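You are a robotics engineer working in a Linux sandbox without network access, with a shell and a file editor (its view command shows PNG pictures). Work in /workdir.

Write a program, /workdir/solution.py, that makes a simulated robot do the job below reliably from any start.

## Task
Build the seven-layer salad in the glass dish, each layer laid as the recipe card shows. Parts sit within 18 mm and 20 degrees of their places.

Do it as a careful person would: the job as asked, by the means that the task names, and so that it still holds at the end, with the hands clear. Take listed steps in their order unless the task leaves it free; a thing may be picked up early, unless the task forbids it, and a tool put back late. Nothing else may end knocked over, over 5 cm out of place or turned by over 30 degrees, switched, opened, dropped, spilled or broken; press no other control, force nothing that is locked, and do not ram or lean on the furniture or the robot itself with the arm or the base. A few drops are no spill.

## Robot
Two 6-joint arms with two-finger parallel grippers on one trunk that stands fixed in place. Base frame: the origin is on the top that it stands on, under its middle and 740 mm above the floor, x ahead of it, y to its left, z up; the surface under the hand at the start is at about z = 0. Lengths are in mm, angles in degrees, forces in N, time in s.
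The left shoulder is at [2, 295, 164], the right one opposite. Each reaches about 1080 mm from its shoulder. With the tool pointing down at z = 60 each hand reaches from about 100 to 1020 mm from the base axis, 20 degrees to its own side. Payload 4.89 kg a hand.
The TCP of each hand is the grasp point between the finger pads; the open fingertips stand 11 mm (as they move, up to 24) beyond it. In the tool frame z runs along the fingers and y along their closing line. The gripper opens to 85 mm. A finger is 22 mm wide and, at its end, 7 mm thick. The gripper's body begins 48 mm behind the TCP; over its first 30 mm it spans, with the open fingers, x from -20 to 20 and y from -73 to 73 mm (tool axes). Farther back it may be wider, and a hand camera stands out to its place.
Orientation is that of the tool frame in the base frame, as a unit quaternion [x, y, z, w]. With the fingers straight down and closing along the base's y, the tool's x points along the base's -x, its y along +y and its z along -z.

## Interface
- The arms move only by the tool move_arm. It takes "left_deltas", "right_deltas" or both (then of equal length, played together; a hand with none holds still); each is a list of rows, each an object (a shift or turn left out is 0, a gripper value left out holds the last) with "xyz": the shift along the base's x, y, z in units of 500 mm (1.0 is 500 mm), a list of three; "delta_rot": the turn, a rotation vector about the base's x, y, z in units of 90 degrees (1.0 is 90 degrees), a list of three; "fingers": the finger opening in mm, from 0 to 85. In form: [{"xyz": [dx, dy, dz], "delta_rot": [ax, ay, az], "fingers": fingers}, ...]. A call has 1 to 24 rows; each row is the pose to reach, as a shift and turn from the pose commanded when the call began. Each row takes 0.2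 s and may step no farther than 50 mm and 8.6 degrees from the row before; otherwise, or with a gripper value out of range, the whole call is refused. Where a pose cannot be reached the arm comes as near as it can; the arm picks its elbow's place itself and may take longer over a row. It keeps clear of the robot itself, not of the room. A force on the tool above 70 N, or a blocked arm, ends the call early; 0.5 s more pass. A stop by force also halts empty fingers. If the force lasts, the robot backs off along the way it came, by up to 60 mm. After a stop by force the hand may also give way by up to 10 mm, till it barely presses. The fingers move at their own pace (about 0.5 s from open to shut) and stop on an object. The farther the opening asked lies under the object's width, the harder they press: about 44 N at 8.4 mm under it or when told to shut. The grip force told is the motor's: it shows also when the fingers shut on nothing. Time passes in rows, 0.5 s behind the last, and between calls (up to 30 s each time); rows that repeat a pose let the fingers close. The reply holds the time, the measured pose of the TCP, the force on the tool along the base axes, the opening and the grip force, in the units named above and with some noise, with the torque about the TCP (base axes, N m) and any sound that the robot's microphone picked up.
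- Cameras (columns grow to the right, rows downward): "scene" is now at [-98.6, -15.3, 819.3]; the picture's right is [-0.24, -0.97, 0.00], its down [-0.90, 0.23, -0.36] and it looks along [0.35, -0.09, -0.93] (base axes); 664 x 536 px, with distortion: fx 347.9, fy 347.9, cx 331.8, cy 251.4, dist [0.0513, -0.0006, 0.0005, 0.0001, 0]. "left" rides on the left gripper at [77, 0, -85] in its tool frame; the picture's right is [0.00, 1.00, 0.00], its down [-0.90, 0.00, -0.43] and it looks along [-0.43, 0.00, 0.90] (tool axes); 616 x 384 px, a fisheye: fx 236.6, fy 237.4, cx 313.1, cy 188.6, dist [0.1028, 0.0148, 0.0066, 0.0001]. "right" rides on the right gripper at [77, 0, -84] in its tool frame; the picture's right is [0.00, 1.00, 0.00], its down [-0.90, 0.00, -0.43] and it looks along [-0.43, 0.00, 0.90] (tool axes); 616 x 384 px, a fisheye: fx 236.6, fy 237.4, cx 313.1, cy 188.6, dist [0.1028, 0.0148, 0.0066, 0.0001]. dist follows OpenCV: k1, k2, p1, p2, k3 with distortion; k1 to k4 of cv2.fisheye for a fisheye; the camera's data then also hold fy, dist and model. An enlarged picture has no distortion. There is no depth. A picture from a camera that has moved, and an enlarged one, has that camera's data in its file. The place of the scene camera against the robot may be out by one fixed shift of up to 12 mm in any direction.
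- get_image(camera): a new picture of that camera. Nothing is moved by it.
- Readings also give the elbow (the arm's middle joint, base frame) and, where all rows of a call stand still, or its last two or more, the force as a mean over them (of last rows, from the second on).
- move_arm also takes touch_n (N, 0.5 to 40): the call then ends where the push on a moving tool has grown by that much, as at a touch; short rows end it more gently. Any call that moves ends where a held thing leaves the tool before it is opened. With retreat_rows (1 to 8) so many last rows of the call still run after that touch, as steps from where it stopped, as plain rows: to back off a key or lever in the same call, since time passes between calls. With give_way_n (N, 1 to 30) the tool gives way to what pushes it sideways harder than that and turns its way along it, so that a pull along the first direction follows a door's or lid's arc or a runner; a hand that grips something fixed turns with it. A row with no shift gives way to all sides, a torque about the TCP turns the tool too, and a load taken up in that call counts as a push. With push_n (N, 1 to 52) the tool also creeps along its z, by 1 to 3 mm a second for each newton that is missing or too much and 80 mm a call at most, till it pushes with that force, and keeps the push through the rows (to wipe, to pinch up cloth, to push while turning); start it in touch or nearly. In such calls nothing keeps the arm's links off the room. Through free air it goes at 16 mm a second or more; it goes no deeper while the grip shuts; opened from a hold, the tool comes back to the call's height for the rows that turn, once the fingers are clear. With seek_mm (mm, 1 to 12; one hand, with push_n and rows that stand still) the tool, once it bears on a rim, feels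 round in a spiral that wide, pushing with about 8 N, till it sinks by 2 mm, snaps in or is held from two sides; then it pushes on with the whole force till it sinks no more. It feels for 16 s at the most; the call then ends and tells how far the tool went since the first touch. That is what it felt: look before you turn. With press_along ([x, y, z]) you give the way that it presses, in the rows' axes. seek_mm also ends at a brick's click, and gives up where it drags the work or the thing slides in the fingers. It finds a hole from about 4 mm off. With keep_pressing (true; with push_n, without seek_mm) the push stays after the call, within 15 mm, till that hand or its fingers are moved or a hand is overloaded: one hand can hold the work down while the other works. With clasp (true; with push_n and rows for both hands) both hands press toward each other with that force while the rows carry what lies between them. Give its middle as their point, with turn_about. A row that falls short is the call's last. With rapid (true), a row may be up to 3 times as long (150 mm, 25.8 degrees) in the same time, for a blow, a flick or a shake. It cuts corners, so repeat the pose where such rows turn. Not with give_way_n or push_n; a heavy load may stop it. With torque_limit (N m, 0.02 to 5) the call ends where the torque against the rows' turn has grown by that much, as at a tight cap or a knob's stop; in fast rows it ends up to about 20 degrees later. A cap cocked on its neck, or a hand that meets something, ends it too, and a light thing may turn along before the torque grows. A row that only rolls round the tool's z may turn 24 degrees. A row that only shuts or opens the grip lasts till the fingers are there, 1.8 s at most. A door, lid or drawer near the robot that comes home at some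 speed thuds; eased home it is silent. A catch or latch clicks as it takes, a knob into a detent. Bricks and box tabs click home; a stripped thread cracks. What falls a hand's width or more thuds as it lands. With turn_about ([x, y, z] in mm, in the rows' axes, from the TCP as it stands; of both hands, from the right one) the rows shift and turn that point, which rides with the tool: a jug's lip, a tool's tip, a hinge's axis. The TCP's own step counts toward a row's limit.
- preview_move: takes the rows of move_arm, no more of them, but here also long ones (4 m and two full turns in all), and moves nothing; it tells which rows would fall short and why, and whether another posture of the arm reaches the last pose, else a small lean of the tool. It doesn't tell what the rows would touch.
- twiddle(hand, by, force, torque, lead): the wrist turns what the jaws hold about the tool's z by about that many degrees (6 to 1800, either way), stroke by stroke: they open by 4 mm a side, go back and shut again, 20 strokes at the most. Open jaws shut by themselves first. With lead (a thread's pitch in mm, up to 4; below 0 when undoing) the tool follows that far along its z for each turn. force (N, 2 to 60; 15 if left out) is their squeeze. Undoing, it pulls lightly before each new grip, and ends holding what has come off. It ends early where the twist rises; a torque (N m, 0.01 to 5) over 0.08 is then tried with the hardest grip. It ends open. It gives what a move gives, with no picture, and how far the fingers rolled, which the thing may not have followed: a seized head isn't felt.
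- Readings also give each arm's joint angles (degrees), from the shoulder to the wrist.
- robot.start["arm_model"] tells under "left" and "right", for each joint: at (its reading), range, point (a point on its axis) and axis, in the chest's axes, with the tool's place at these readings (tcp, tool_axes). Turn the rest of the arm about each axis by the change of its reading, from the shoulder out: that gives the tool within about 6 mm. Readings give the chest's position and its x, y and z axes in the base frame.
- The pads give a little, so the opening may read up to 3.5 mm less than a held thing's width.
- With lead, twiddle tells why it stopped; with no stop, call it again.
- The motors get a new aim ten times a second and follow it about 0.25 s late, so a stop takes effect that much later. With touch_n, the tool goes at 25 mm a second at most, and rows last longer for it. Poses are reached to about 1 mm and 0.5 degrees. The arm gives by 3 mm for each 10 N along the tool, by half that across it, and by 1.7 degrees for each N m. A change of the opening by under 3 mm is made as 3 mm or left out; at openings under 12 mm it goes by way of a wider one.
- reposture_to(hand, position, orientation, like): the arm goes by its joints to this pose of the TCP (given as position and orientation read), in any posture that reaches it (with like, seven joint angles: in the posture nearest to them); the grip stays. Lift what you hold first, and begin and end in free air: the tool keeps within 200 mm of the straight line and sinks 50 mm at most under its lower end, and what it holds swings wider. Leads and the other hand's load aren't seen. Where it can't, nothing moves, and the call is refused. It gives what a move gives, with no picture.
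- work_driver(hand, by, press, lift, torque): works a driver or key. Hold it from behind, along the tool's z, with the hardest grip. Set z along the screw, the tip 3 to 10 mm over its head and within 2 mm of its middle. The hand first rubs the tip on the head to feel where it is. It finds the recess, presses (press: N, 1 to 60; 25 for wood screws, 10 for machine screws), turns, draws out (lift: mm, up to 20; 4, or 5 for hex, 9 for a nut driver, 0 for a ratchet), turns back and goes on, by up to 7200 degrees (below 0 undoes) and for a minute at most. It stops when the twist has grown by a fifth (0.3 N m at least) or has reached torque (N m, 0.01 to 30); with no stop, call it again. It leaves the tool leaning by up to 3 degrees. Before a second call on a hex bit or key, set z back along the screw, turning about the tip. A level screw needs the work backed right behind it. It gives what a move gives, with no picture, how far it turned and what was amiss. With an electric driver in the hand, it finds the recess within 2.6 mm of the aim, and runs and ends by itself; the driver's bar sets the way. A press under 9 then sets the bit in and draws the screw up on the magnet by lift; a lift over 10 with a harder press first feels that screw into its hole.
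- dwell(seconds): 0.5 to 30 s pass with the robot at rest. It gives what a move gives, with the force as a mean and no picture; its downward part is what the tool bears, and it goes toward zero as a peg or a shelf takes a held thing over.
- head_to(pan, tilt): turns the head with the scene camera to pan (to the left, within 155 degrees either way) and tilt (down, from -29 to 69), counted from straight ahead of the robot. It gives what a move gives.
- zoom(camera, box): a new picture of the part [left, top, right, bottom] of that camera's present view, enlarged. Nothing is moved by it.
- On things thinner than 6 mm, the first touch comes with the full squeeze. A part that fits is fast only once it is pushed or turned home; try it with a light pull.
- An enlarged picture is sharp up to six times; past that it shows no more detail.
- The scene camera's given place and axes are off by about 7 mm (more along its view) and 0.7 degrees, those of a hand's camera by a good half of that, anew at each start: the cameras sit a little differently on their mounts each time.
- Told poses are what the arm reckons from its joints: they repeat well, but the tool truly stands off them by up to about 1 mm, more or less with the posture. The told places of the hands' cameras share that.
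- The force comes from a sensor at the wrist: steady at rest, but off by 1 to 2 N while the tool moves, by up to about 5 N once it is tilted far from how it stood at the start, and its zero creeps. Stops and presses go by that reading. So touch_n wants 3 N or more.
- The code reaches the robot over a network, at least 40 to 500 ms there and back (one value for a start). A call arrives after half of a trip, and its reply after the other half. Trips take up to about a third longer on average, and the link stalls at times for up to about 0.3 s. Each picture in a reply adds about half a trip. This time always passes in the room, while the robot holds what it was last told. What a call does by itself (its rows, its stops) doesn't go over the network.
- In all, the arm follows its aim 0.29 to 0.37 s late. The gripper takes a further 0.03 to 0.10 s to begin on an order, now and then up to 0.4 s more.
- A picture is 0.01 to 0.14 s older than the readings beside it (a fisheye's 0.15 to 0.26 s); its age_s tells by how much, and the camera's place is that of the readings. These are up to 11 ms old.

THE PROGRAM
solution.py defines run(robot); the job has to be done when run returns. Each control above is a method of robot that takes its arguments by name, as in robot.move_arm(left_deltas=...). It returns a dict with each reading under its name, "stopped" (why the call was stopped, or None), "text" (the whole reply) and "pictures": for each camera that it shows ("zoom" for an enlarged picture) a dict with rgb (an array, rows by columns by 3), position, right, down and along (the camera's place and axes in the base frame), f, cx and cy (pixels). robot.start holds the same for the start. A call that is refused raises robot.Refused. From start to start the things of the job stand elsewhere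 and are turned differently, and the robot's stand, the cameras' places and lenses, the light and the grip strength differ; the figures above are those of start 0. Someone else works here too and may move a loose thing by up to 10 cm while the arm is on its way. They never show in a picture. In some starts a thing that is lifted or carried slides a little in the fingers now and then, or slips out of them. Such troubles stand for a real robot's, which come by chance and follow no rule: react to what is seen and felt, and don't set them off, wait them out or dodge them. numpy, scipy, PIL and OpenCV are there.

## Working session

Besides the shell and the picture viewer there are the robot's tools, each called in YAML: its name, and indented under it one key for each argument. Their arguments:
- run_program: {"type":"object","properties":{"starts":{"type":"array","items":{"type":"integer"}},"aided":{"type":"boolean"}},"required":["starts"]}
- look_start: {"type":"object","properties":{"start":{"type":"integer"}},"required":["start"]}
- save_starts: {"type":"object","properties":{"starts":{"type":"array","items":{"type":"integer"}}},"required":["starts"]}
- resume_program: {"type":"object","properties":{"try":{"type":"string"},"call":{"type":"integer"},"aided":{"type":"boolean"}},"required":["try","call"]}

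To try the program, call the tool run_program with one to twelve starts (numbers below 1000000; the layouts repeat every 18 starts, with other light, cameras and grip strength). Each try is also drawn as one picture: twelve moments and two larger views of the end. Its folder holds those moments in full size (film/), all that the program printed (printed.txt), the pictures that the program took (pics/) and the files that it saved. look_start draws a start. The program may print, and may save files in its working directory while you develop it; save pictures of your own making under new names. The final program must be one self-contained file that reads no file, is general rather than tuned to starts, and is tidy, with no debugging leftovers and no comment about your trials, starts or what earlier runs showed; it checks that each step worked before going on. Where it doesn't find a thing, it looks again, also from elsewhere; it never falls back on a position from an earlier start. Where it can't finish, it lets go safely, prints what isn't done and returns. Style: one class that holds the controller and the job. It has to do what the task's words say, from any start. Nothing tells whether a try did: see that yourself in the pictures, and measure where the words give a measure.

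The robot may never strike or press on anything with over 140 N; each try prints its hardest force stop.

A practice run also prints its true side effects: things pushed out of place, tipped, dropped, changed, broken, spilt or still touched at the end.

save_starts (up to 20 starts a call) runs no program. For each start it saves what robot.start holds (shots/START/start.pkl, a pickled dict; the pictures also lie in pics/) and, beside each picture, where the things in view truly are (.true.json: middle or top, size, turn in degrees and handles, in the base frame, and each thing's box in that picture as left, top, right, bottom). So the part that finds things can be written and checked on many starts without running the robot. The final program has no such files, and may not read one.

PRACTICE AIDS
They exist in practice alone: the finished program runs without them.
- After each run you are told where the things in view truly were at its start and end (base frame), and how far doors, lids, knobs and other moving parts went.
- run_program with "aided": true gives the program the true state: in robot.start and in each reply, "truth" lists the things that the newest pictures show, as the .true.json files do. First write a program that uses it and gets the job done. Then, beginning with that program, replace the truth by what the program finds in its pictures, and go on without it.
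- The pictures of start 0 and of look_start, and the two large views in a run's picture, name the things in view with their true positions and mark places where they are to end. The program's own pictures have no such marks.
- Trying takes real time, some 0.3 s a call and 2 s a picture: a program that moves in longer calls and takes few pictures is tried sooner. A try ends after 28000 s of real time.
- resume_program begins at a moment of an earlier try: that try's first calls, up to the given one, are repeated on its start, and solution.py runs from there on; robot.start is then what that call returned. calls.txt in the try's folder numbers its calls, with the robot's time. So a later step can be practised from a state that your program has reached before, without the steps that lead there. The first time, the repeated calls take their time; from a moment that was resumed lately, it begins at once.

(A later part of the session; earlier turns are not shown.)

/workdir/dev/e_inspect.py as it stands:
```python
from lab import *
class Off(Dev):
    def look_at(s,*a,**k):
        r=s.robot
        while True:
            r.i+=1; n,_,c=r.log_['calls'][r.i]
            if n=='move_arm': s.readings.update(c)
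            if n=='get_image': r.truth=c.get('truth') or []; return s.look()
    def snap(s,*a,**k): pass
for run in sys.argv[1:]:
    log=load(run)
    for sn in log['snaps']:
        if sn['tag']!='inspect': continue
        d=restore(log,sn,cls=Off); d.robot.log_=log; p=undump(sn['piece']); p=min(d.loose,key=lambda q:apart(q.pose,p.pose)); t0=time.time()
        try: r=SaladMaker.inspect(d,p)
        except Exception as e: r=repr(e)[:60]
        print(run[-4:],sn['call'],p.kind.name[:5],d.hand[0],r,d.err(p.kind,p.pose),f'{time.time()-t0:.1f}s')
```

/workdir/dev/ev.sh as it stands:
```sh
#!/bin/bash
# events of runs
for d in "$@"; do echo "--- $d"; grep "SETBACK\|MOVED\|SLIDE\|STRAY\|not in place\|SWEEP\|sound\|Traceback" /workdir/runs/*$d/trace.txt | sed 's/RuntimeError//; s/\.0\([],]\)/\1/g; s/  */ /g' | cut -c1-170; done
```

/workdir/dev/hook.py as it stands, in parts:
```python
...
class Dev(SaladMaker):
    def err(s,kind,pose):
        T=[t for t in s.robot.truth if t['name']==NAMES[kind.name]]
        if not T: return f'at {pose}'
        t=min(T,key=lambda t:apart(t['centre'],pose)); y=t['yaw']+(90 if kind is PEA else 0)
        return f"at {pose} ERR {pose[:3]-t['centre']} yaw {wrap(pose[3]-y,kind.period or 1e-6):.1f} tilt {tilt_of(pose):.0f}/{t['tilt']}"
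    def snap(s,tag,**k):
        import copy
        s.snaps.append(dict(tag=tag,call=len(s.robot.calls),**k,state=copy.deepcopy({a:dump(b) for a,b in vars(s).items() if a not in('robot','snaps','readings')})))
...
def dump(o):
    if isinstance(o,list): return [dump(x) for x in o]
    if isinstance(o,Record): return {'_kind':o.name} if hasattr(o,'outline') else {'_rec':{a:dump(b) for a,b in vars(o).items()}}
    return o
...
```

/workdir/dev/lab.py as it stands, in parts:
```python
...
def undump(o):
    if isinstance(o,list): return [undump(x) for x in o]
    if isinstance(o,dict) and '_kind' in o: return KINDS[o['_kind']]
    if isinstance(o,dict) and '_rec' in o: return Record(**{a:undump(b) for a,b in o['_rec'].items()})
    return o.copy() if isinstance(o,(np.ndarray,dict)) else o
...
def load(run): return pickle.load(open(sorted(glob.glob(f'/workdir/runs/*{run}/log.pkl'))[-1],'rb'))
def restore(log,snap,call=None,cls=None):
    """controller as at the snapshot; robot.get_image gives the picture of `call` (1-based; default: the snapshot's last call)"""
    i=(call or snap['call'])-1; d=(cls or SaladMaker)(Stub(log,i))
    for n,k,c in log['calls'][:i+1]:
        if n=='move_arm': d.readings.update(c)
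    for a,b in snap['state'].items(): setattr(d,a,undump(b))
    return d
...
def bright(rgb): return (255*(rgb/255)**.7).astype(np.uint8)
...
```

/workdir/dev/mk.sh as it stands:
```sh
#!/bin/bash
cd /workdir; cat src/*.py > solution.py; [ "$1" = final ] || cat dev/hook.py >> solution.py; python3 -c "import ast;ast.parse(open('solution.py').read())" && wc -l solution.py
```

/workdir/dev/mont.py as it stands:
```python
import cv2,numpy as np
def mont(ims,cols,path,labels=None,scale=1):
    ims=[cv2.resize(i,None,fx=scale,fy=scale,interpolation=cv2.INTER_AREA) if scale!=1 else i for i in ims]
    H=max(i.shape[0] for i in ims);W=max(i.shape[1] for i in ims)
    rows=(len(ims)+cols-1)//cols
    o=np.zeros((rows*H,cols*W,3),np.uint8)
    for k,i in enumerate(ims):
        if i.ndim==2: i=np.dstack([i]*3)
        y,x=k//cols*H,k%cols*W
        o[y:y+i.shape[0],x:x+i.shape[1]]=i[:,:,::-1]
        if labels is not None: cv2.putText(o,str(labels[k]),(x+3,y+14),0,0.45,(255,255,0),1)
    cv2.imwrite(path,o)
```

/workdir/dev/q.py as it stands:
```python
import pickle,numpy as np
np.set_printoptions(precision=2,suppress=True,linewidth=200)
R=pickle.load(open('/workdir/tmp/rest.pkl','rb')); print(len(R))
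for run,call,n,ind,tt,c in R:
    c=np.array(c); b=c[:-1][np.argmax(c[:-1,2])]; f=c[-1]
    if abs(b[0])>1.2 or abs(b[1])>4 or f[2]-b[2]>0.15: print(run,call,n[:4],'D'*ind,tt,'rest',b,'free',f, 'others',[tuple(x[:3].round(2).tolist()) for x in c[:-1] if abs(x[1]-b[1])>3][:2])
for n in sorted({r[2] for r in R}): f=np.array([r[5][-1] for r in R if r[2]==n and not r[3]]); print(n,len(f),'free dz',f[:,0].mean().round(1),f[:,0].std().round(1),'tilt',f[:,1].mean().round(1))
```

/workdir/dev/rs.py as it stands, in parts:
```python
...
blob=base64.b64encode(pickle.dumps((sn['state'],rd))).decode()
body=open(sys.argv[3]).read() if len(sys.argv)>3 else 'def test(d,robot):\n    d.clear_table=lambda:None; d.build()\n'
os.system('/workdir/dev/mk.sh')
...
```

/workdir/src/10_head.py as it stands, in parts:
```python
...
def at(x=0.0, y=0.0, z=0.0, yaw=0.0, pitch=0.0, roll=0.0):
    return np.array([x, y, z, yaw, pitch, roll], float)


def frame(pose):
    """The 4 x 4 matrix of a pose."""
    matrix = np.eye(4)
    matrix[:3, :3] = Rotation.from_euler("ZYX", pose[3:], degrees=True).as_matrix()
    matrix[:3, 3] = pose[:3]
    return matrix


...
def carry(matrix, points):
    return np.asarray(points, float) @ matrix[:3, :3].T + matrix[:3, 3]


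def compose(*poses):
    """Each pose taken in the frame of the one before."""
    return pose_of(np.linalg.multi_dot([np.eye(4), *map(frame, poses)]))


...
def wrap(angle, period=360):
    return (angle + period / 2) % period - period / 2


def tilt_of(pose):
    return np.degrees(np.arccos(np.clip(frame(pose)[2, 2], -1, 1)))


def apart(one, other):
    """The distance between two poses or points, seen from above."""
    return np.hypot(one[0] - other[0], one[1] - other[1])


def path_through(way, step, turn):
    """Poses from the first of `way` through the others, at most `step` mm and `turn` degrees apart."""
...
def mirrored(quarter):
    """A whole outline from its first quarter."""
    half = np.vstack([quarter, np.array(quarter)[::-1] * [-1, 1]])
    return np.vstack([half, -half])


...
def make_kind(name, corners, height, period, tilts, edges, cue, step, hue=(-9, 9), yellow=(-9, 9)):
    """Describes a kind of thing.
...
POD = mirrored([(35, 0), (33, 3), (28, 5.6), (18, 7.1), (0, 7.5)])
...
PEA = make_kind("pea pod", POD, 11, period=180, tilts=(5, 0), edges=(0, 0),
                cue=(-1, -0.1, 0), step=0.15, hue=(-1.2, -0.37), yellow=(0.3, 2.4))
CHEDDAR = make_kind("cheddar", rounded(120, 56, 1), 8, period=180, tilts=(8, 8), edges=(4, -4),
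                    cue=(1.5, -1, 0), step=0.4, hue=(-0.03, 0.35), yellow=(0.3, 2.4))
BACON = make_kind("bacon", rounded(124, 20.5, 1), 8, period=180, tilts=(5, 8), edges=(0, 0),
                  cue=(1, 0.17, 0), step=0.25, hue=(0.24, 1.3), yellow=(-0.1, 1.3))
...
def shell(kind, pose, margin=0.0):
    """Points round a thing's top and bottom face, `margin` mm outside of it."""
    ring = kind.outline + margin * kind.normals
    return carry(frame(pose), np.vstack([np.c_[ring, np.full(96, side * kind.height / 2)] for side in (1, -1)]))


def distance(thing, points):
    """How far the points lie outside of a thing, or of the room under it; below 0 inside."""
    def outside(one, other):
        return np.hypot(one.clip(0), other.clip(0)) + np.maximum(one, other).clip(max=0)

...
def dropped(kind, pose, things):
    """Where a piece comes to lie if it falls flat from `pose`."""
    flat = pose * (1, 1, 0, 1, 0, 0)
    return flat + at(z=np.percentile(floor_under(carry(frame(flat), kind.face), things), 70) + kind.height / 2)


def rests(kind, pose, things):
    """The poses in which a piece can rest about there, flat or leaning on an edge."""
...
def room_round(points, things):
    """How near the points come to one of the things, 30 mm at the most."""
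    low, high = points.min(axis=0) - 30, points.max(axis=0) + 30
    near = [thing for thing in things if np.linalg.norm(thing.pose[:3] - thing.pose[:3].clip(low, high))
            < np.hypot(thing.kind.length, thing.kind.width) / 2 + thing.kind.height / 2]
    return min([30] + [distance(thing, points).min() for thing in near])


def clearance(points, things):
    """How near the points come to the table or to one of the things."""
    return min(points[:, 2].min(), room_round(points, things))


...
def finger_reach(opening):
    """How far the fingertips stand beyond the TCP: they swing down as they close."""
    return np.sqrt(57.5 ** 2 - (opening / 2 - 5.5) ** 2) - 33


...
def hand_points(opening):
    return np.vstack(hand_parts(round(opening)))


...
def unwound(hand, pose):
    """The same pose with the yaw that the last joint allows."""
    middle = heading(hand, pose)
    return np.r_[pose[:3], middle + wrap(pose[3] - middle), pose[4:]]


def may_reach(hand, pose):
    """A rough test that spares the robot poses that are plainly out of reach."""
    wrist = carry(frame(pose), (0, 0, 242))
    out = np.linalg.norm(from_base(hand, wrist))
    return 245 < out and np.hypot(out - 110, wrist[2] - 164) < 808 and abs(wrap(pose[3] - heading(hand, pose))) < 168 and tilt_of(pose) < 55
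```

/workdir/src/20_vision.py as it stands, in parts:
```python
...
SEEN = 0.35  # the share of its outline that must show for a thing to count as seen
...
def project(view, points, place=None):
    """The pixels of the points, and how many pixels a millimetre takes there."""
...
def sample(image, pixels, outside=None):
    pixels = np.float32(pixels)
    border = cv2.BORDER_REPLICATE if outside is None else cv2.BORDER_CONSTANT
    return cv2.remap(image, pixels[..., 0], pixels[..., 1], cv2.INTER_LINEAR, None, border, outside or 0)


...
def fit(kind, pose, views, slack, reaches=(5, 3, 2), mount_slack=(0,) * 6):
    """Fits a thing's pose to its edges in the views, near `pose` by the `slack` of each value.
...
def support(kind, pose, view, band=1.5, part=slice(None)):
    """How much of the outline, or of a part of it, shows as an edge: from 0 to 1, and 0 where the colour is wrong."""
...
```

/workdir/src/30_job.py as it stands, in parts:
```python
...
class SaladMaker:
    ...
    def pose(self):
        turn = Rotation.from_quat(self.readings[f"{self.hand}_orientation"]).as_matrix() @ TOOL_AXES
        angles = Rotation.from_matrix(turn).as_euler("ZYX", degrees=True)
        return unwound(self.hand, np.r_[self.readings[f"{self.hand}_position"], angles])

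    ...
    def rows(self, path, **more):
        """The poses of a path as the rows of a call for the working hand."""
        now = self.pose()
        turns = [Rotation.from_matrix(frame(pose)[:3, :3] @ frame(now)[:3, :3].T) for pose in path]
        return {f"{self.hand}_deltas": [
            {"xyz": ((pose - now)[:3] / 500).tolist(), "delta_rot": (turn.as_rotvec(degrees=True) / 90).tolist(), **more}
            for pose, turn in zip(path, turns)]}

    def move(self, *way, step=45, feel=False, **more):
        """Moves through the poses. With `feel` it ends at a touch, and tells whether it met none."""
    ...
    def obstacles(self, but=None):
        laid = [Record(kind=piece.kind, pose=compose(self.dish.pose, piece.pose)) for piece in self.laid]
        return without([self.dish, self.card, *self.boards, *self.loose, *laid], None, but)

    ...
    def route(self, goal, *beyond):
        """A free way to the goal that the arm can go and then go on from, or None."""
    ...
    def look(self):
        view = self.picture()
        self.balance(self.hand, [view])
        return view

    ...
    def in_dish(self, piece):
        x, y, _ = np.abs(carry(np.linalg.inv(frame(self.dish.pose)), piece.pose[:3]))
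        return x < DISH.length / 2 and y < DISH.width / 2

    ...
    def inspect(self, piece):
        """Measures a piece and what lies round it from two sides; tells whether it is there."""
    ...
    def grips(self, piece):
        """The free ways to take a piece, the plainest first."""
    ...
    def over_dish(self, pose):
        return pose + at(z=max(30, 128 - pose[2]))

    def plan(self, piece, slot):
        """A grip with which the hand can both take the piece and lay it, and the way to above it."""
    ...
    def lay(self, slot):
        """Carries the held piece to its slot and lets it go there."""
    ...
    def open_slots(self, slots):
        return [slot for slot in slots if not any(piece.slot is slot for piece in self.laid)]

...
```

```bash
cd /workdir/dev && sed -i "s/'D'\*ind/'D'*int(ind)/" q.py && python3 q.py | sed 's/  */ /g' | cut -c1-190
```

```text
254
1010 24 lett 11 rest [-0.24 1.42 0.58 0.74 0.86] free [1.87 7.53 0.74 0.83 0.89] others [(0.0, -11.0, 0.38)]
1012 377 pea 0 rest [-0.5 0. 0.52 0.7 0.87] free [2.47 1.51 0.7 0.79 0.85] others [(1.66, 36.89, 0.42)]
1015 24 lett 0 rest [0. 0. 0.51 0.66 0.8 ] free [1.99 1.65 0.73 0.8 0.85] others []
1009 196 onio D 0 rest [0.5 0. 0.47 0.58 0.68] free [8.41 5.62 0.72 0.82 0.91] others []
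1011 24 lett 10 rest [-0.25 0.76 0.54 0.68 0.82] free [2.78 4.19 0.75 0.87 0.94] others [(0.0, -10.0, 0.4)]
1011 147 onio 21 rest [0.43 0.31 0.61 0.75 0.84] free [ 3.46 -0.78 0.79 0.85 0.87] others []
1011 223 cele 0 rest [0. 0. 0.61 0.78 0.87] free [-3.08 0.65 0.81 0.86 0.89] others []
1014 24 lett 0 rest [0. 0. 0.6 0.77 0.89] free [2.03 1.63 0.81 0.9 0.94] others []
1016 24 lett 0 rest [0. 0. 0.6 0.73 0.85] free [2.17 4.3 0.77 0.87 0.92] others []
1016 545 baco D 0 rest [0. 0. 0.35 0.45 0.56] free [ 1.84 47.54 0.58 0.68 0.76] others []
1016 563 baco D 0 rest [0. 0. 0.38 0.47 0.55] free [ 0.16 47.08 0.57 0.69 0.79] others []
1017 88 caul 17 rest [-1.05 -0.47 0.68 0.85 0.94] free [ 0.53 -0.83 0.95 0.98 0.98] others []
1019 415 baco D 1 rest [-9. -1. 0.59 0.68 0.76] free [-7.1 5.11 0.64 0.72 0.8 ] others []
1019 489 baco D 0 rest [-8. 0. 0.39 0.48 0.58] free [-10.77 37.58 0.59 0.7 0.79] others []
1019 517 baco D 0 rest [-8. 0. 0.31 0.43 0.55] free [-8.86 16.3 0.43 0.53 0.62] others []
1019 523 baco D 1 rest [-32. -1. 0.25 0.32 0.39] free [-30.44 26.44 0.5 0.54 0.58] others []
1019 533 baco D 0 rest [0. 0. 0.5 0.59 0.68] free [-1.73 17.59 0.67 0.79 0.87] others []
1019 575 baco D 1 rest [-8. -1. 0.27 0.35 0.44] free [-1.36 13.07 0.49 0.63 0.72] others []
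1020 24 lett 0 rest [0. 0. 0.57 0.74 0.87] free [2.56 2.97 0.79 0.89 0.95] others []
1020 487 baco D 0 rest [-8. 0. 0.34 0.45 0.6 ] free [-2.43 16.09 0.59 0.72 0.83] others []
1020 560 baco D 0 rest [-8. 0. 0.48 0.57 0.64] free [-2.81 22.05 0.72 0.83 0.91] others []
1020 600 baco D 0 rest [-8. 0. 0.31 0.44 0.59] free [-7.81 14.48 0.47 0.59 0.7 ] others []
1020 622 baco D 0 rest [-8. 0. 0.49 0.59 0.7 ] free [-6.03 4.96 0.54 0.64 0.73] others []
1020 668 baco D 0 rest [-8. 0. 0.3 0.39 0.49] free [-2.32 26.01 0.5 0.6 0.68] others []
1021 24 lett 0 rest [0. 0. 0.45 0.65 0.82] free [2.83 8.12 0.76 0.87 0.91] others []
1021 55 lett 0 rest [0. 0. 0.45 0.61 0.79] free [2.35 1.22 0.67 0.8 0.89] others []
1022 24 lett 9 rest [0.01 0.65 0.54 0.73 0.87] free [1.5 0.29 0.69 0.82 0.91] others []
1023 84 caul 18 rest [-0.24 1.29 0.8 0.93 0.98] free [ 0.97 -0.41 0.95 0.97 0.98] others []
bacon 18 free dz 1.2 0.7 tilt 4.4
cauliflower 38 free dz 0.7 0.7 tilt 1.5
celery 36 free dz -0.0 1.1 tilt 0.5
cheddar 25 free dz 0.1 1.1 tilt 4.3
lettuce 19 free dz 1.7 1.0 tilt 2.6
onion 32 free dz 1.0 0.7 tilt 2.6
pea pod 48 free dz 0.7 0.9 tilt 1.6
```

```bash
cd /workdir/dev && cat > q.py <<'EOF'
from lab import *
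ims=[];tags=[]
for run,calls in (('015_start1021',(435,439,432,401,405,398)),('015_start1018',None)):
    log=load(run)
    if calls is None: calls=[c for s in log['snaps'] if s['tag']=='plan' and s['piece']['_rec']['kind']['_kind']=='pea pod' for c in (s['call'],s['call']-3)]
    for call in calls:
        while log['calls'][call-1][0]!='get_image': call-=1
        sn=[s for s in log['snaps'] if s['tag']=='plan' and abs(s['call']-call)<8][0]; d=restore(log,sn,call); v=d.look(); p=undump(sn['piece'])
        g=np.dstack([*np.meshgrid(np.arange(-45,45,.2),np.arange(-18,18,.2)),np.zeros((180,450))])
        ims.append(sample(bright(d.robot.rgb),project(v,carry(frame(p.pose),g))[0])); T=min([t for t in d.robot.truth if 'pea' in t['name']],key=lambda t:apart(t['centre'],p.pose)); tags.append(f"{call} tilt {T['tilt']} yaw {wrap(T['yaw']-p.pose[3]):.0f}")
mont(ims,3,'/workdir/tmp/a.png',tags); print(T)
EOF
python3 q.py
```

```text
{'name': 'pea pod', 'centre': [263.0, -363.0, 18.0], 'size': [16.0, 70.0, 11.0], 'yaw': 173.0, 'tilt': 0, 'foot_top_z': [12.0, 23.0]}
```

View /workdir/tmp/a.png

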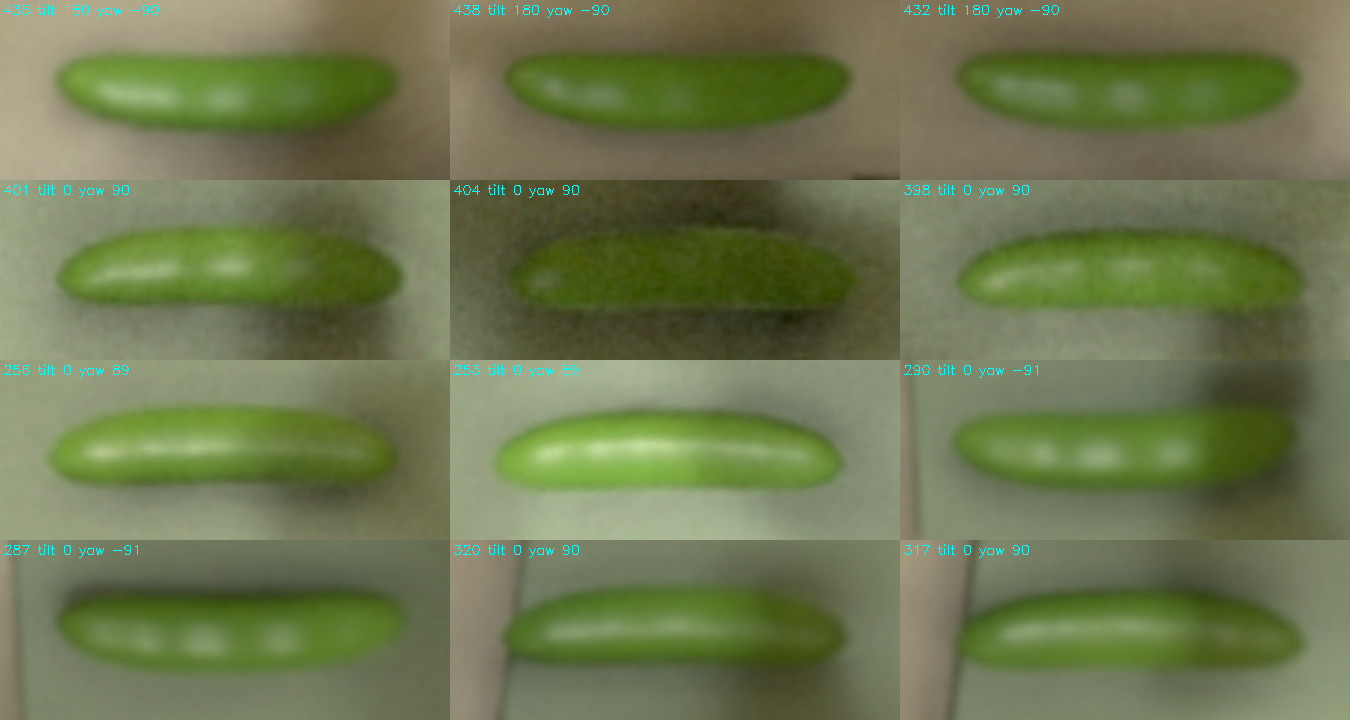

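```bash
cd /workdir && ls tmp pics | head -60; ls runs/002_start3 runs/002_start3/pics | head -40
```

```text
pics:

tmp:
a.png
b.png
held.pkl
m0.png
m1.png
m2.png
rest.pkl
runs/002_start3:
calls.txt
film
film.png
pics
printed.txt
solution.py

runs/002_start3/pics:
000_left.json
000_left.png
000_right.json
000_right.png
000_scene.json
000_scene.png
001_zoom.json
001_zoom.png
002_zoom.json
002_zoom.png
003_zoom.json
003_zoom.png
004_zoom.json
004_zoom.png
005_zoom.json
005_zoom.png
006_zoom.json
006_zoom.png
007_zoom.json
007_zoom.png
```

```bash
cd /workdir/dev && python3 -c "
from mont import *
import cv2,glob
ims=[cv2.resize(cv2.imread(f)[...,::-1],(300,240)).copy() for f in sorted(glob.glob('/workdir/runs/002_start3/pics/*zoom.png'))]
mont(ims,4,'/workdir/tmp/a.png',list(range(1,8)))"
```

```text
(no output)
```

View /workdir/tmp/a.png

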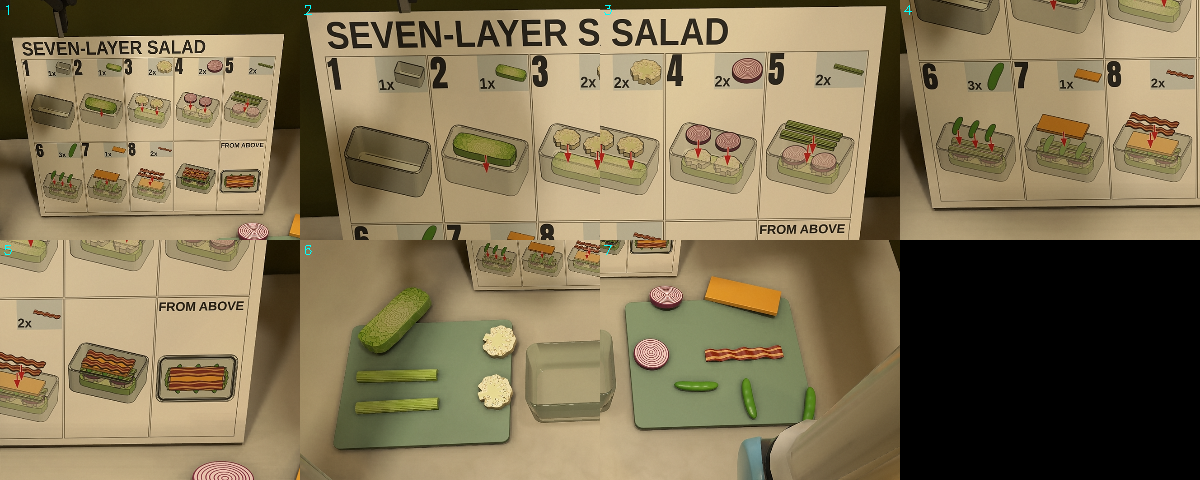

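```bash
cd /workdir/dev && python3 -c "
from mont import *
import cv2,glob
def c(n,b,s):
    im=cv2.imread(f'/workdir/runs/002_start3/pics/00{n}_zoom.png')[...,::-1]; h,w=im.shape[:2]; im=im[int(b[1]*h):int(b[3]*h),int(b[0]*w):int(b[2]*w)]
    return (255*(cv2.resize(im,s,interpolation=cv2.INTER_CUBIC)/255)**.7).astype('uint8')
mont([c(4,(0.05,0.22,0.42,0.82),(440,560)),c(5,(0.5,0.3,0.84,0.85),(440,560)),c(2,(0.68,0.22,1,0.82),(440,560))],3,'/workdir/tmp/a.png',[6,'top',3])"
```

```text
(no output)
```

View /workdir/tmp/a.png

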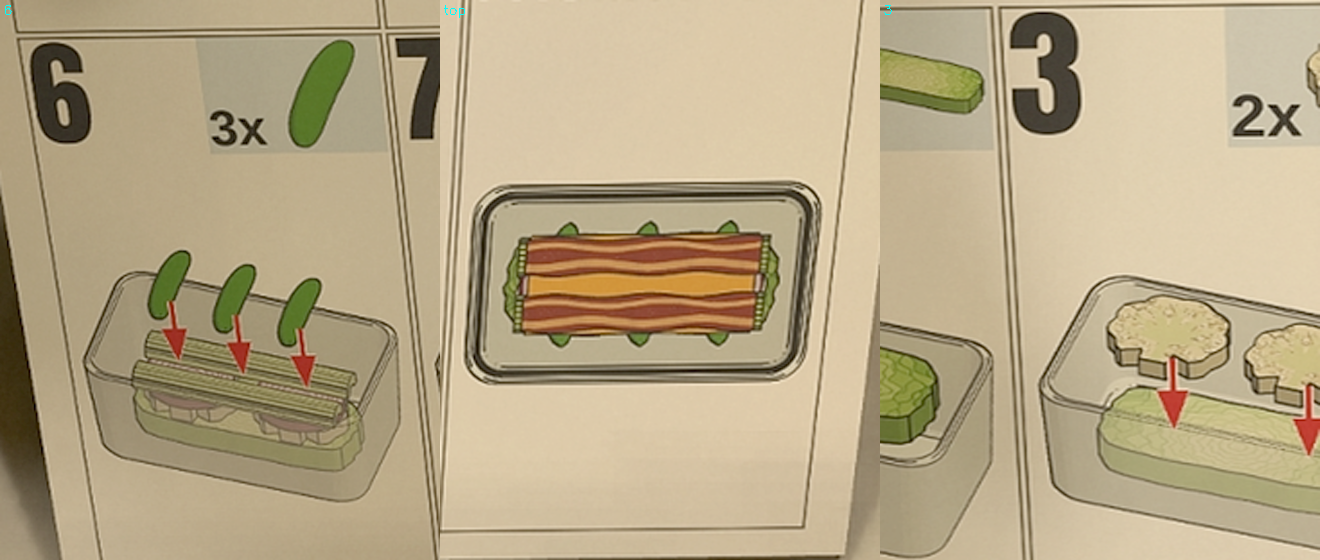

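```bash
cd /workdir && cat > dev/ed.py <<'EOF'
class Ed:
    def __init__(s,p): s.p='/workdir/'+p; s.s=open(s.p).read()
    def __call__(s,a,b):
        assert s.s.count(a)==1,(s.s.count(a),a)
        s.s=s.s.replace(a,b); open(s.p,'w').write(s.s)
    def between(s,a,z,b):
        i=s.s.index(a); j=s.s.index(z,i); s.s=s.s[:i]+b+s.s[j:]; open(s.p,'w').write(s.s)
EOF
cd dev && python3 - <<'EOF'
from ed import Ed
h=Ed('src/10_head.py')
h('''POD = mirrored([(35, 0), (33, 3), (28, 5.6), (18, 7.1), (0, 7.5)])
''','''POD = [(x, y + 1.2 - 3 * (x / 35) ** 2) for x, y in mirrored([(35, 0), (33, 3), (28, 5.6), (18, 7.1), (0, 7.5)])]
''')
h('PEA = make_kind("pea pod", POD, 11, period=180','PEA = make_kind("pea pod", POD, 11, period=360')
h('''    return (5.7, 0.8) if kind is CHEDDAR else (9, 4)  # cheddar breaks under a firm grip
''','''    return (5.7, 0.8) if kind is CHEDDAR else (4, 2) if kind is BACON else (6.5, 2.5)  # both break in a firm grip
''')
h('''def distance(thing, points):
    """How far the points lie outside of a thing, or of the room under it; below 0 inside."""''','''def distance(thing, points, wider=0):
    """How far the points lie outside of a thing, taken `wider` by some mm, or of the room under it."""''')
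h('np.abs(side + 2.5) - 2.5, top)','np.abs(side + 2.5) - 2.5 - wider, top)')
h('return outside(side, top) - (15','return outside(side - wider, top) - (15')
h.between('def room_round','# ----------------------------------------------------------------- the robot','''def clearance(points, things, wider=0):
    """How near the points come to the table or to one of the things, 30 mm at the most."""
    low, high = points.min(axis=0) - 30, points.max(axis=0) + 30
    near = [thing for thing in things if np.linalg.norm(thing.pose[:3] - thing.pose[:3].clip(low, high))
            < np.hypot(thing.kind.length, thing.kind.width) / 2 + thing.kind.height / 2]
    return min([30, points[:, 2].min()] + [distance(thing, points, wider).min() for thing in near])


''')
h('''def round_about(''','''def turns_along(start, path):
    """The rotation vectors from the start to each pose; they run on past a half turn."""
    turns, last = [], np.array([0.0, 0.0, 0.0, 1.0])
    for pose in path:
        quaternion = Rotation.from_matrix(frame(pose)[:3, :3] @ frame(start)[:3, :3].T).as_quat()
        last = quaternion * np.copysign(1, quaternion @ last)
        sine = np.linalg.norm(last[:3]) + 1e-12
        turns.append(last[:3] / sine * 2 * np.degrees(np.arctan2(sine, last[3])))
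    return turns


def round_about(''')
j=Ed('src/30_job.py')
j.between('        turns = [Rotation.from_matrix(frame(pose)','    def move(','''        return {f"{self.hand}_deltas": [
            {"xyz": ((pose - now)[:3] / 500).tolist(), "delta_rot": (turn / 90).tolist(), **more}
            for pose, turn in zip(path, turns_along(now, path))]}

''')
j.between('        pose = fit(kind, found[0].pose, views','    def inspect(','''
        def merit(pose, band=1.0):
            return np.mean([support(kind, pose, view, band) for view in views])

        starts = [found[0].pose + at(yaw=turn) for turn in ((0, 180) if kind is PEA else (0,))]
        free = max((fit(kind, pose, views, kind.slack * [1, 1, 1, 1, 2, 2], (8, 5, 3, 2, 1.5)) for pose in starts),
                   key=lambda pose: merit(pose, 0.7))
        if min(support(kind, free, view) for view in views) < SEEN:
            return False
        lower = [thing for thing in without(self.obstacles(but=piece), self.card) if thing.kind.width > 100
                 or thing.pose[2] < free[2] - 6 or self.in_dish(thing) and thing.kind is not kind]
        borne = max((fit(kind, pose, views, kind.slack * (1, 1, 0, 1, 0, 0)) for pose in rests(kind, free, lower)),
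                    key=merit)
        piece.pose = free if merit(free, 2.2) > merit(borne, 2.2) + 0.17 else borne
        return True

''')
j('''    def grips(self, piece):
        """The free ways to take a piece, the plainest first."""
        kind, things = piece.kind, self.obstacles(but=piece)
''','''    def grips(self, piece, things, room, most=None):
        """The ways to take a piece that leave `room` mm between the hand and the things, the plainest first."""
        kind = piece.kind
''')
j('''        beside = without(things, *self.boards)
        for room, (_, turn, shift, pitch, levelled, depth, spare) in product((5, 0), sorted(options)):
''','''        for _, turn, shift, pitch, levelled, depth, spare in sorted(options)[:most]:
''')
j('''            if may_reach(self.hand, pose) and all(
                    min(clearance(points, self.boards), room_round(points, beside) - room) > 0.9 for points in swept):
''','''            if may_reach(self.hand, pose) and all(clearance(points, things, room) > 0.9 for points in swept):
''')
j('''        for turn in range(0, 360, grip.kind.period or 90):
''','''        period = 180 if grip.kind is PEA and len(grip.piece.setbacks) > 2 else grip.kind.period
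        for turn in range(0, 360, period or 90):
''')
j('''    def plan(self, piece, slot):
        """A grip with which the hand can both take the piece and lay it, and the way to above it."""
        refused = set()
        for grip in self.grips(piece):
''','''    def plan(self, piece, slot, room):
        """A grip with which the hand can both take the piece and lay it, with the way to above it; or None."""
        refused = set()
        for grip in self.grips(piece, self.obstacles(but=piece), room):
''')
j('''                    way = self.route(hover, grip.taken, lifted, self.over_dish(placing), placing)
                    if way:
                        return grip, way
''','''                    grip.way = self.route(hover, grip.taken, lifted, self.over_dish(placing), placing)
                    if grip.way:
                        return grip
''')
j('''        raise RuntimeError(f"the {self.hand} hand has no free grip on the {piece.kind.name}")

    def take(self, piece, slot):
        grip, way = self.plan(piece, slot)
        self.move(*way, fingers=float(grip.opening))
''','''        return None

    def slide_goals(self, piece, slot):
        """Where to slide a piece that the fingers cannot get round: onto its slot, or out into the open."""
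        kind, things, place = piece.kind, self.obstacles(but=piece), compose(self.dish.pose, slot)
        if self.in_dish(piece) and abs(piece.pose[2] - place[2]) < 5:
            yield at(*place[:2], piece.pose[2], piece.pose[3] - np.clip(turn_off(kind, piece.pose, place), -50, 50))
            return
        body = shell(kind, piece.pose) + (0, 0, 2)
        needed = min(clearance(body, things), 1.5) - 0.5
        for length, angle in product((15, 28, 45), np.radians(piece.pose[3] + np.arange(90, 450, 30))):
            shift = at(length * np.cos(angle), length * np.sin(angle))
            moved = Record(kind=kind, pose=dropped(kind, piece.pose + shift, things), setbacks=[])
            if (-1 < piece.pose[2] - moved.pose[2] < 7
                    and all(clearance(body + share * shift[:3], things) > needed for share in np.linspace(0.1, 1, 7))
                    and next(self.grips(moved, things, 8, most=20), None)):
                yield piece.pose + shift

    def slide(self, piece, slot):
        """Slides a piece under a light push of the fingertips on its top; tells whether there was a way to."""
        kind, things, refused = piece.kind, self.obstacles(but=piece), 0
        for goal in self.slide_goals(piece, slot):
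            for share, aside, turn in product((0.35, 0.1), (0, -6, 6), (90, 270, 0, 180)):
                opening = share * (kind.length if turn % 180 else kind.width)
                tips = at(0, aside, kind.height / 2 + finger_reach(opening), turn)
                start, end = (unwound(self.hand, compose(at(*pose[:4]), tips)) for pose in (piece.pose, goal))
                if refused < 12 and abs(end[3] - start[3]) < 60 and all(
                        may_reach(self.hand, pose) and clearance(carry(frame(pose), hand_points(opening)), things, 1) > 1
                        for pose in (start, end)):
                    way = self.route(start + at(z=45), start, end)
                    refused += way is None
                    if way:
                        self.move(*way, fingers=float(opening))
                        self.press_and_shift(start, end - start)
                        piece.pose = goal
                        return True
        return False

    def press_and_shift(self, top, shift):
        if self.move(top + at(z=10), step=5, feel=True) and self.move(top - at(z=5), step=1.5, feel=True):
            raise RuntimeError("the fingertips felt nothing to slide")
        now = self.pose()
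        path = [now] * 2 + path_through([now, now + shift], max(3, apart(shift, at()) / 18), 3) + [now + shift] * 2
        self.readings.update(self.robot.move_arm(**self.rows(path), push_n=3.5))
        self.move(self.pose() + at(z=40), step=10)

    def take(self, grip):
        piece = grip.piece
        self.move(*grip.way, fingers=float(grip.opening))
''')
j('''            turn = wrap(own[3] - slot[3], piece.kind.period) if piece.kind.period else 0
            if np.linalg.norm((own - slot)[:3]) < 10 and abs(turn) < 12 and tilt_of(own) < 10:
''','''            if np.linalg.norm((own - slot)[:3]) < 13 and np.hypot(turn_off(piece.kind, own, slot), tilt_of(own)) < 15:
''')
j('''        slot = self.open_slots(slots)[0]
        self.take(piece, slot)
        self.lay(slot)
''','''        slot = min(self.open_slots(slots),
                   key=lambda slot: self.in_dish(piece) * apart(compose(self.dish.pose, slot), piece.pose))
        grip = self.plan(piece, slot, 4)
        if not grip and len(piece.setbacks) % 3 and self.slide(piece, slot):
            return
        grip = grip or self.plan(piece, slot, 1.5) or self.plan(piece, slot, 0)
        if not grip:
            raise RuntimeError(f"the {hand} hand has no free grip on the {kind.name}")
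        self.take(grip)
        self.lay(slot)
''')
h('''def without(''','''def turn_off(kind, pose, slot):
    """How far a piece is turned from its slot; a pod does for its slot with either end ahead."""
    return wrap(pose[3] - slot[3], 180 if kind is PEA else kind.period) if kind.period else 0


def without(''')
k=Ed('dev/hook.py')
k.between('    def plan(s,p,slot):','    def set_fingers','''    def plan(s,p,slot,room):
        if room==4: s.snap('plan',piece=dump(p),slot=slot)
        t=time.process_time(); g=super().plan(p,slot,room); s.robot.log(f'  plan{room}',*((g.taken,'hold',g.pose,f'open {g.opening:.0f}') if g else ['none']),f'{time.process_time()-t:.1f}s'); return g
    def slide(s,p,slot):
        a=p.pose.copy(); r=super().slide(p,slot); s.robot.log('  SHOVE',r,p.kind.name,a[:4],'by',(p.pose-a)[:4],s.err(p.kind,p.pose).split(']',1)[1]); return r
''')
v=Ed('dev/ev.sh'); v('SWEEP','SWEEP\\|SHOVE')
EOF
python3 e_inspect.py 015_start1021 015_start1018 015_start1016 015_start1017 013_start1013 013_start1011 | grep "pea\|lett\|baco" | sed 's/True at//; s/  */ /g' | cut -c1-110
```

```text
1021 24 lettu l [415.2 312.6 22. 9.4 0. -0. ] ERR [ 0.2 -0.4 0. ] yaw 0.4 tilt 0/0 0.6s
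1021 55 lettu r [416.7 305.9 22. 9. 0. -0. ] ERR [ 0.7 -2.1 0. ] yaw -0.0 tilt 0/0 0.6s
1021 361 pea p r [ 367.2 -498.1 17.5 -7.4 0. -0. ] ERR [ 0.2 0.9 -0.5] yaw -0.4 tilt 0/0 1.5s
1021 395 pea p l [ 259. -367. 17.5 127.9 0. -0. ] ERR [ 0. 0. -0.5] yaw -0.1 tilt 0/0 0.9s
1021 429 pea p r [ 282. -523.1 5.5 5.2 0. -0. ] ERR [ 1. -0.1 -0.5] yaw 0.2 tilt 0/180 0.9s
1021 445 pea p r [ 281.9 -523.1 5.5 5.4 0. -0. ] ERR [ 0.9 0.9 -0.5] yaw 0.4 tilt 0/180 0.9s
1021 457 pea p r [ 282. -523.1 5.5 5.3 0. -0. ] ERR [ 1. 0.9 -0.5] yaw 0.3 tilt 0/180 0.8s
1021 485 pea p r [ 282.4 -521.8 5.5 5.1 0. -0. ] ERR [ 0.4 0.2 -0.5] yaw 0.1 tilt 0/180 0.8s
1021 524 pea p r [ 282.9 -520. 5.5 5. 0. -0. ] ERR [ 0.9 -0. -0.5] yaw 0.0 tilt 0/180 0.9s
1021 540 pea p r [ 283.3 -522. 5.5 4.8 0. -0. ] ERR [ 1.3 0. -0.5] yaw -0.2 tilt 0/180 0.9s
1021 584 pea p l [ 283.1 -520.8 5.5 3.4 0. -0. ] ERR [ 0.1 0.2 -0.5] yaw 0.4 tilt 0/180 0.9s
1021 603 pea p r [ 284.4 -523.8 5.5 2.2 0. -0. ] ERR [ 0.4 0.2 -0.5] yaw 0.2 tilt 0/180 0.8s
1021 622 pea p l [ 283.1 -521.6 5.5 2.9 0. -0. ] ERR [ 0.1 -0.6 -0.5] yaw -0.1 tilt 0/180 0.9s
1021 641 pea p r [ 283.8 -523.6 5.5 3.3 0. -0. ] ERR [ 0.8 0.4 -0.5] yaw 0.3 tilt 0/180 0.8s
1021 659 pea p l [ 284.1 -526.6 5.5 3.8 0. -0. ] ERR [ 1.1 -0.6 -0.5] yaw -0.2 tilt 0/180 0.9s
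1018 24 lettu l [427.8 327.5 22. -4.8 0. -0. ] ERR [-0.2 -0.5 0. ] yaw 0.2 tilt 0/0 0.5s
1018 250 pea p r [ 277.3 -185.9 17.5 95.7 0. -0. ] ERR [ 1.3 1.1 -0.5] yaw 0.7 tilt 0/0 1.1s
1018 284 pea p l [ 240.2 -296. 17.5 2.5 0. -0. ] ERR [ 1.2 -1. -0.5] yaw -0.5 tilt 0/0 1.3s
1018 314 pea p l [ 262.7 -362.6 17.5 262.9 0. -0. ] ERR [-0.3 0.4 -0.5] yaw -0.1 tilt 0/0 0.9s
1018 378 bacon r [164.9 134.6 4. 79.8 0. -0. ] ERR [0.9 0.6 0. ] yaw -0.2 tilt 0/0 0.7s
1018 408 bacon r [ 319.1 -298.8 16. -87.8 0. -0. ] ERR [1.1 0.2 0. ] yaw 0.2 tilt 0/0 0.6s
1016 24 lettu l [409.9 353.6 22. 71.3 0. -0. ] ERR [ 0.9 -0.4 0. ] yaw 0.3 tilt 0/0 0.7s
1016 332 pea p r [ 326.8 -196.2 17.5 144. 0. -0. ] ERR [-0.2 0.8 -0.5] yaw -1.0 tilt 0/0 1.1s
1016 351 pea p l [ 241.5 -215.4 17.5 118.2 0. -0. ] ERR [ 0.5 0.6 -0.5] yaw -0.8 tilt 0/0 1.4s
1016 381 pea p l [ 245.6 -299.6 17.5 1.8 0. -0. ] ERR [-0.4 0.4 -0.5] yaw -0.2 tilt 0/0 1.3s
1016 411 pea p l [222.2 2.1 64.5 109.2 0. -0. ] ERR [0.2 0.1 0.5] yaw -0.8 tilt 0/0 0.6s
1016 417 pea p l [ 236.5 -368.9 17.5 200.2 0. -0. ] ERR [-0.5 1.1 -0.5] yaw 0.2 tilt 0/0 0.9s
1016 481 bacon r [130.2 201.9 4. 29.7 0. -0. ] ERR [-0.8 -0.1 0. ] yaw -0.3 tilt 0/0 0.7s
1016 511 bacon r [ 324.6 -305. 16. -89.6 0. -0. ] ERR [-0.4 0. 0. ] yaw -0.6 tilt 0/0 0.7s
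1016 545 bacon l [ 254.3 34.9 84.1 -160.6 -0.9 47.1] ERR [-0.7 2.9 2.1] yaw -0.6 tilt 47/0 0.7s
1016 563 bacon l [ 254. 33.8 82.1 -159.7 -3.9 46.8] ERR [-1. 2.8 0.1] yaw 0.3 tilt 47/0 0.6s
1016 583 bacon r [ 254.7 31.2 80.7 -160.7 -0.1 27. ] ERR [-0.3 0.2 -1.3] yaw -0.7 tilt 27/0 0.6s
1016 598 bacon r [ 254. 29.7 74.8 -161. -5.1 20.9] ERR [-2. 1.7 -7.2] yaw 0.0 tilt 21/0 0.6s
1017 24 lettu l [385.7 435. 21.9 20.2 9.2 4.6] ERR [-0.3 -0. -0.1] yaw -0.8 tilt 10/10 0.7s
1017 261 pea p l [ 199.2 -223.1 17.5 -1.7 0. -0. ] ERR [ 0.2 -0.1 -0.5] yaw -0.7 tilt 0/0 1.4s
1017 291 pea p l [ 204. -277. 17.5 6.4 0. -0. ] ERR [ 1. 0. -0.5] yaw -0.6 tilt 0/0 1.4s
1017 321 pea p l [ 212.6 -350.5 17.5 123.2 0. -0. ] ERR [ 0.6 0.5 -0.5] yaw -0.8 tilt 0/0 1.1s
1017 385 bacon r [ 4.7 192.2 4. 76.6 0. -0. ] ERR [-0.3 -0.8 0. ] yaw -0.4 tilt 0/0 0.6s
1017 415 bacon r [ 282. -276.8 16. -84.4 0. -0. ] ERR [-0. -0.8 0. ] yaw -0.4 tilt 0/0 0.6s
1013 24 lettu l [438.1 306.5 22. 81.5 0. -0. ] ERR [-0.9 -0.5 0. ] yaw -0.5 tilt 0/0 0.6s
1013 70 lettu r [291.8 -61.4 16. 13.8 0. -0. ] ERR [-0.2 0.6 0. ] yaw -0.2 tilt 0/0 0.5s
1013 333 pea p r [ 416.2 -376.9 17.5 104.4 0. -0. ] ERR [ 0.2 1.1 -0.5] yaw -0.6 tilt 0/0 1.2s
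1013 367 pea p l [ 256.1 -344.7 17.5 -12.3 0. -0. ] ERR [ 0.1 0.3 -0.5] yaw -0.3 tilt 0/0 1.0s
1013 401 pea p r [ 262.7 -482.9 17.5 81.9 0. -0. ] ERR [ 0.7 0.1 -0.5] yaw -0.1 tilt 0/0 1.0s
1013 444 pea p l [ 260.7 -486.5 17.5 79.3 0. -0. ] ERR [-0.3 0.5 -0.5] yaw -0.7 tilt 0/0 1.0s
1013 508 bacon r [ 50. 249.9 4. -52.4 0. -0. ] ERR [ 1. -0.1 0. ] yaw -0.4 tilt 0/0 0.6s
1013 538 bacon r [ 329. -411.4 16. 85. 0. -0. ] ERR [0. 0.6 0. ] yaw 0.0 tilt 0/0 0.5s
1011 24 lettu l [438. 332. 21.8 -32.2 8.6 -6.5] ERR [ 1. 1. -0.2] yaw -0.2 tilt 11/10 0.8s
1011 253 pea p r [ 269.7 -218.6 17.5 86.8 0. -0. ] ERR [ 0.7 0.4 -0.5] yaw -0.2 tilt 0/0 1.4s
1011 287 pea p l [ 245.5 -296.8 17.5 1.1 0. -0. ] ERR [ 0.5 0.2 -0.5] yaw 0.1 tilt 0/0 1.0s
1011 317 pea p l [ 227.2 -387.4 17.5 161.1 0. -0. ] ERR [ 1.2 1.6 -0.5] yaw 0.1 tilt 0/0 0.7s
1011 381 bacon r [ 88.3 158.8 4. -75.2 0. -0. ] ERR [-0.7 0.8 0. ] yaw -0.2 tilt 0/0 0.6s
1011 411 bacon r [ 323.2 -303.5 16. -89.6 0. -0. ] ERR [-0.8 -0.5 0. ] yaw 0.4 tilt 0/0 0.6s
```

```bash
cd /workdir/dev && python3 - <<'EOF'
from ed import Ed
k=Ed('dev/rs.py'); k("d.readings.update(rd)\n","d.readings.update(rd); d.dish_lost=False\n")
EOF
python3 rs.py 015_start1023 252
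```

```text
1266 solution.py
resume at call 252 inspect
```

resume_program:
  try: "015_start1023"
  call: 252
  aided: true

```text
start 1023: the program crashed; ended at 722 s after 254 calls; force stops 0; side effects: none; picture: runs/017_start1023/film.png
truly, at the start (base frame, mm): glass dish middle [260.0, -48.0, 40.0], turned 0.0 degrees; iceberg slab middle [388.0, 312.0, 21.0], turned -12.0 degrees; cauliflower slice middle [301.0, 83.0, 18.0], turned 48.0 degrees; cauliflower slice middle [391.0, 192.0, 15.0], turned -129.0 degrees; onion slice middle [338.0, -193.0, 17.0], turned -116.0 degrees; onion slice middle [245.0, -239.0, 17.0], turned 9.0 degrees; celery stick middle [230.0, 348.0, 6.0], turned 1.0 degrees; celery stick middle [219.0, 233.0, 18.0], turned -89.0 degrees; pea pod middle [202.0, -310.0, 18.0], turned -90.0 degrees; pea pod middle [208.0, -364.0, 18.0], turned -82.0 degrees; pea pod middle [204.0, -429.0, 18.0], turned -50.0 degrees; cheddar slice middle [361.0, -353.0, 16.0], turned -85.0 degrees; bacon rasher middle [292.0, -429.0, 16.0], turned 104.0 degrees; bacon rasher middle [124.0, 245.0, 12.0], turned -18.0 degrees; recipe card middle [547.0, -31.0, 133.0], turned -89.0 degrees; prep board middle [276.0, -317.0, 6.0], turned -84.0 degrees
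truly, at the end (base frame, mm): glass dish middle [260.0, -48.0, 40.0], turned 0.0 degrees; iceberg slab middle [260.0, -48.0, 16.0], turned 0.0 degrees; celery stick middle [259.0, -31.0, 53.0], turned 0.0 degrees; celery stick middle [260.0, -66.0, 53.0], turned 0.0 degrees; pea pod middle [218.0, -50.0, 64.0], turned 0.0 degrees; pea pod middle [303.0, -50.0, 64.0], turned 0.0 degrees; pea pod middle [260.0, -49.0, 64.0], turned 0.0 degrees; cheddar slice middle [259.0, -48.0, 74.0], turned 0.0 degrees; bacon rasher middle [260.0, -30.0, 82.0], turned 180.0 degrees; bacon rasher middle [260.0, -66.0, 82.0], turned 0.0 degrees
Setback: the right hand has no free grip on the celery.
Traceback (most recent call last):
  File "solution.py", line 1286, in run
    pickle.dump(dict(calls=spy.calls,snaps=d.snaps,start={**{k:v for k,v in robot.start.items() if k!='pictures'},**rd}),open('log.pkl','wb')); open('trace.txt','w').write('\n'.join(spy.lines)+'\n')
    ~~~~~~~~~~~^^^^^^^^^^^^^^^^^^^^^^^^^^^^^^^^^^^^^^^^^^^^^^^^^^^^^^^^^^^^^^^^^^^^^^^^^^^^^^^^^^^^^^^^^^^^^^^^^^^^^^^^^^^^^^^^^^^^^^^^^^^^^^^
AttributeError: Can't get local object 'test.<locals>.<lambda>'
```

```bash
cd /workdir/dev && sed -i 's/d.clear_table=lambda:None; d.build()/Dev.clear_table=lambda s:None; d.build()/' rs.py && ./mk.sh
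```

```text
1266 solution.py
```

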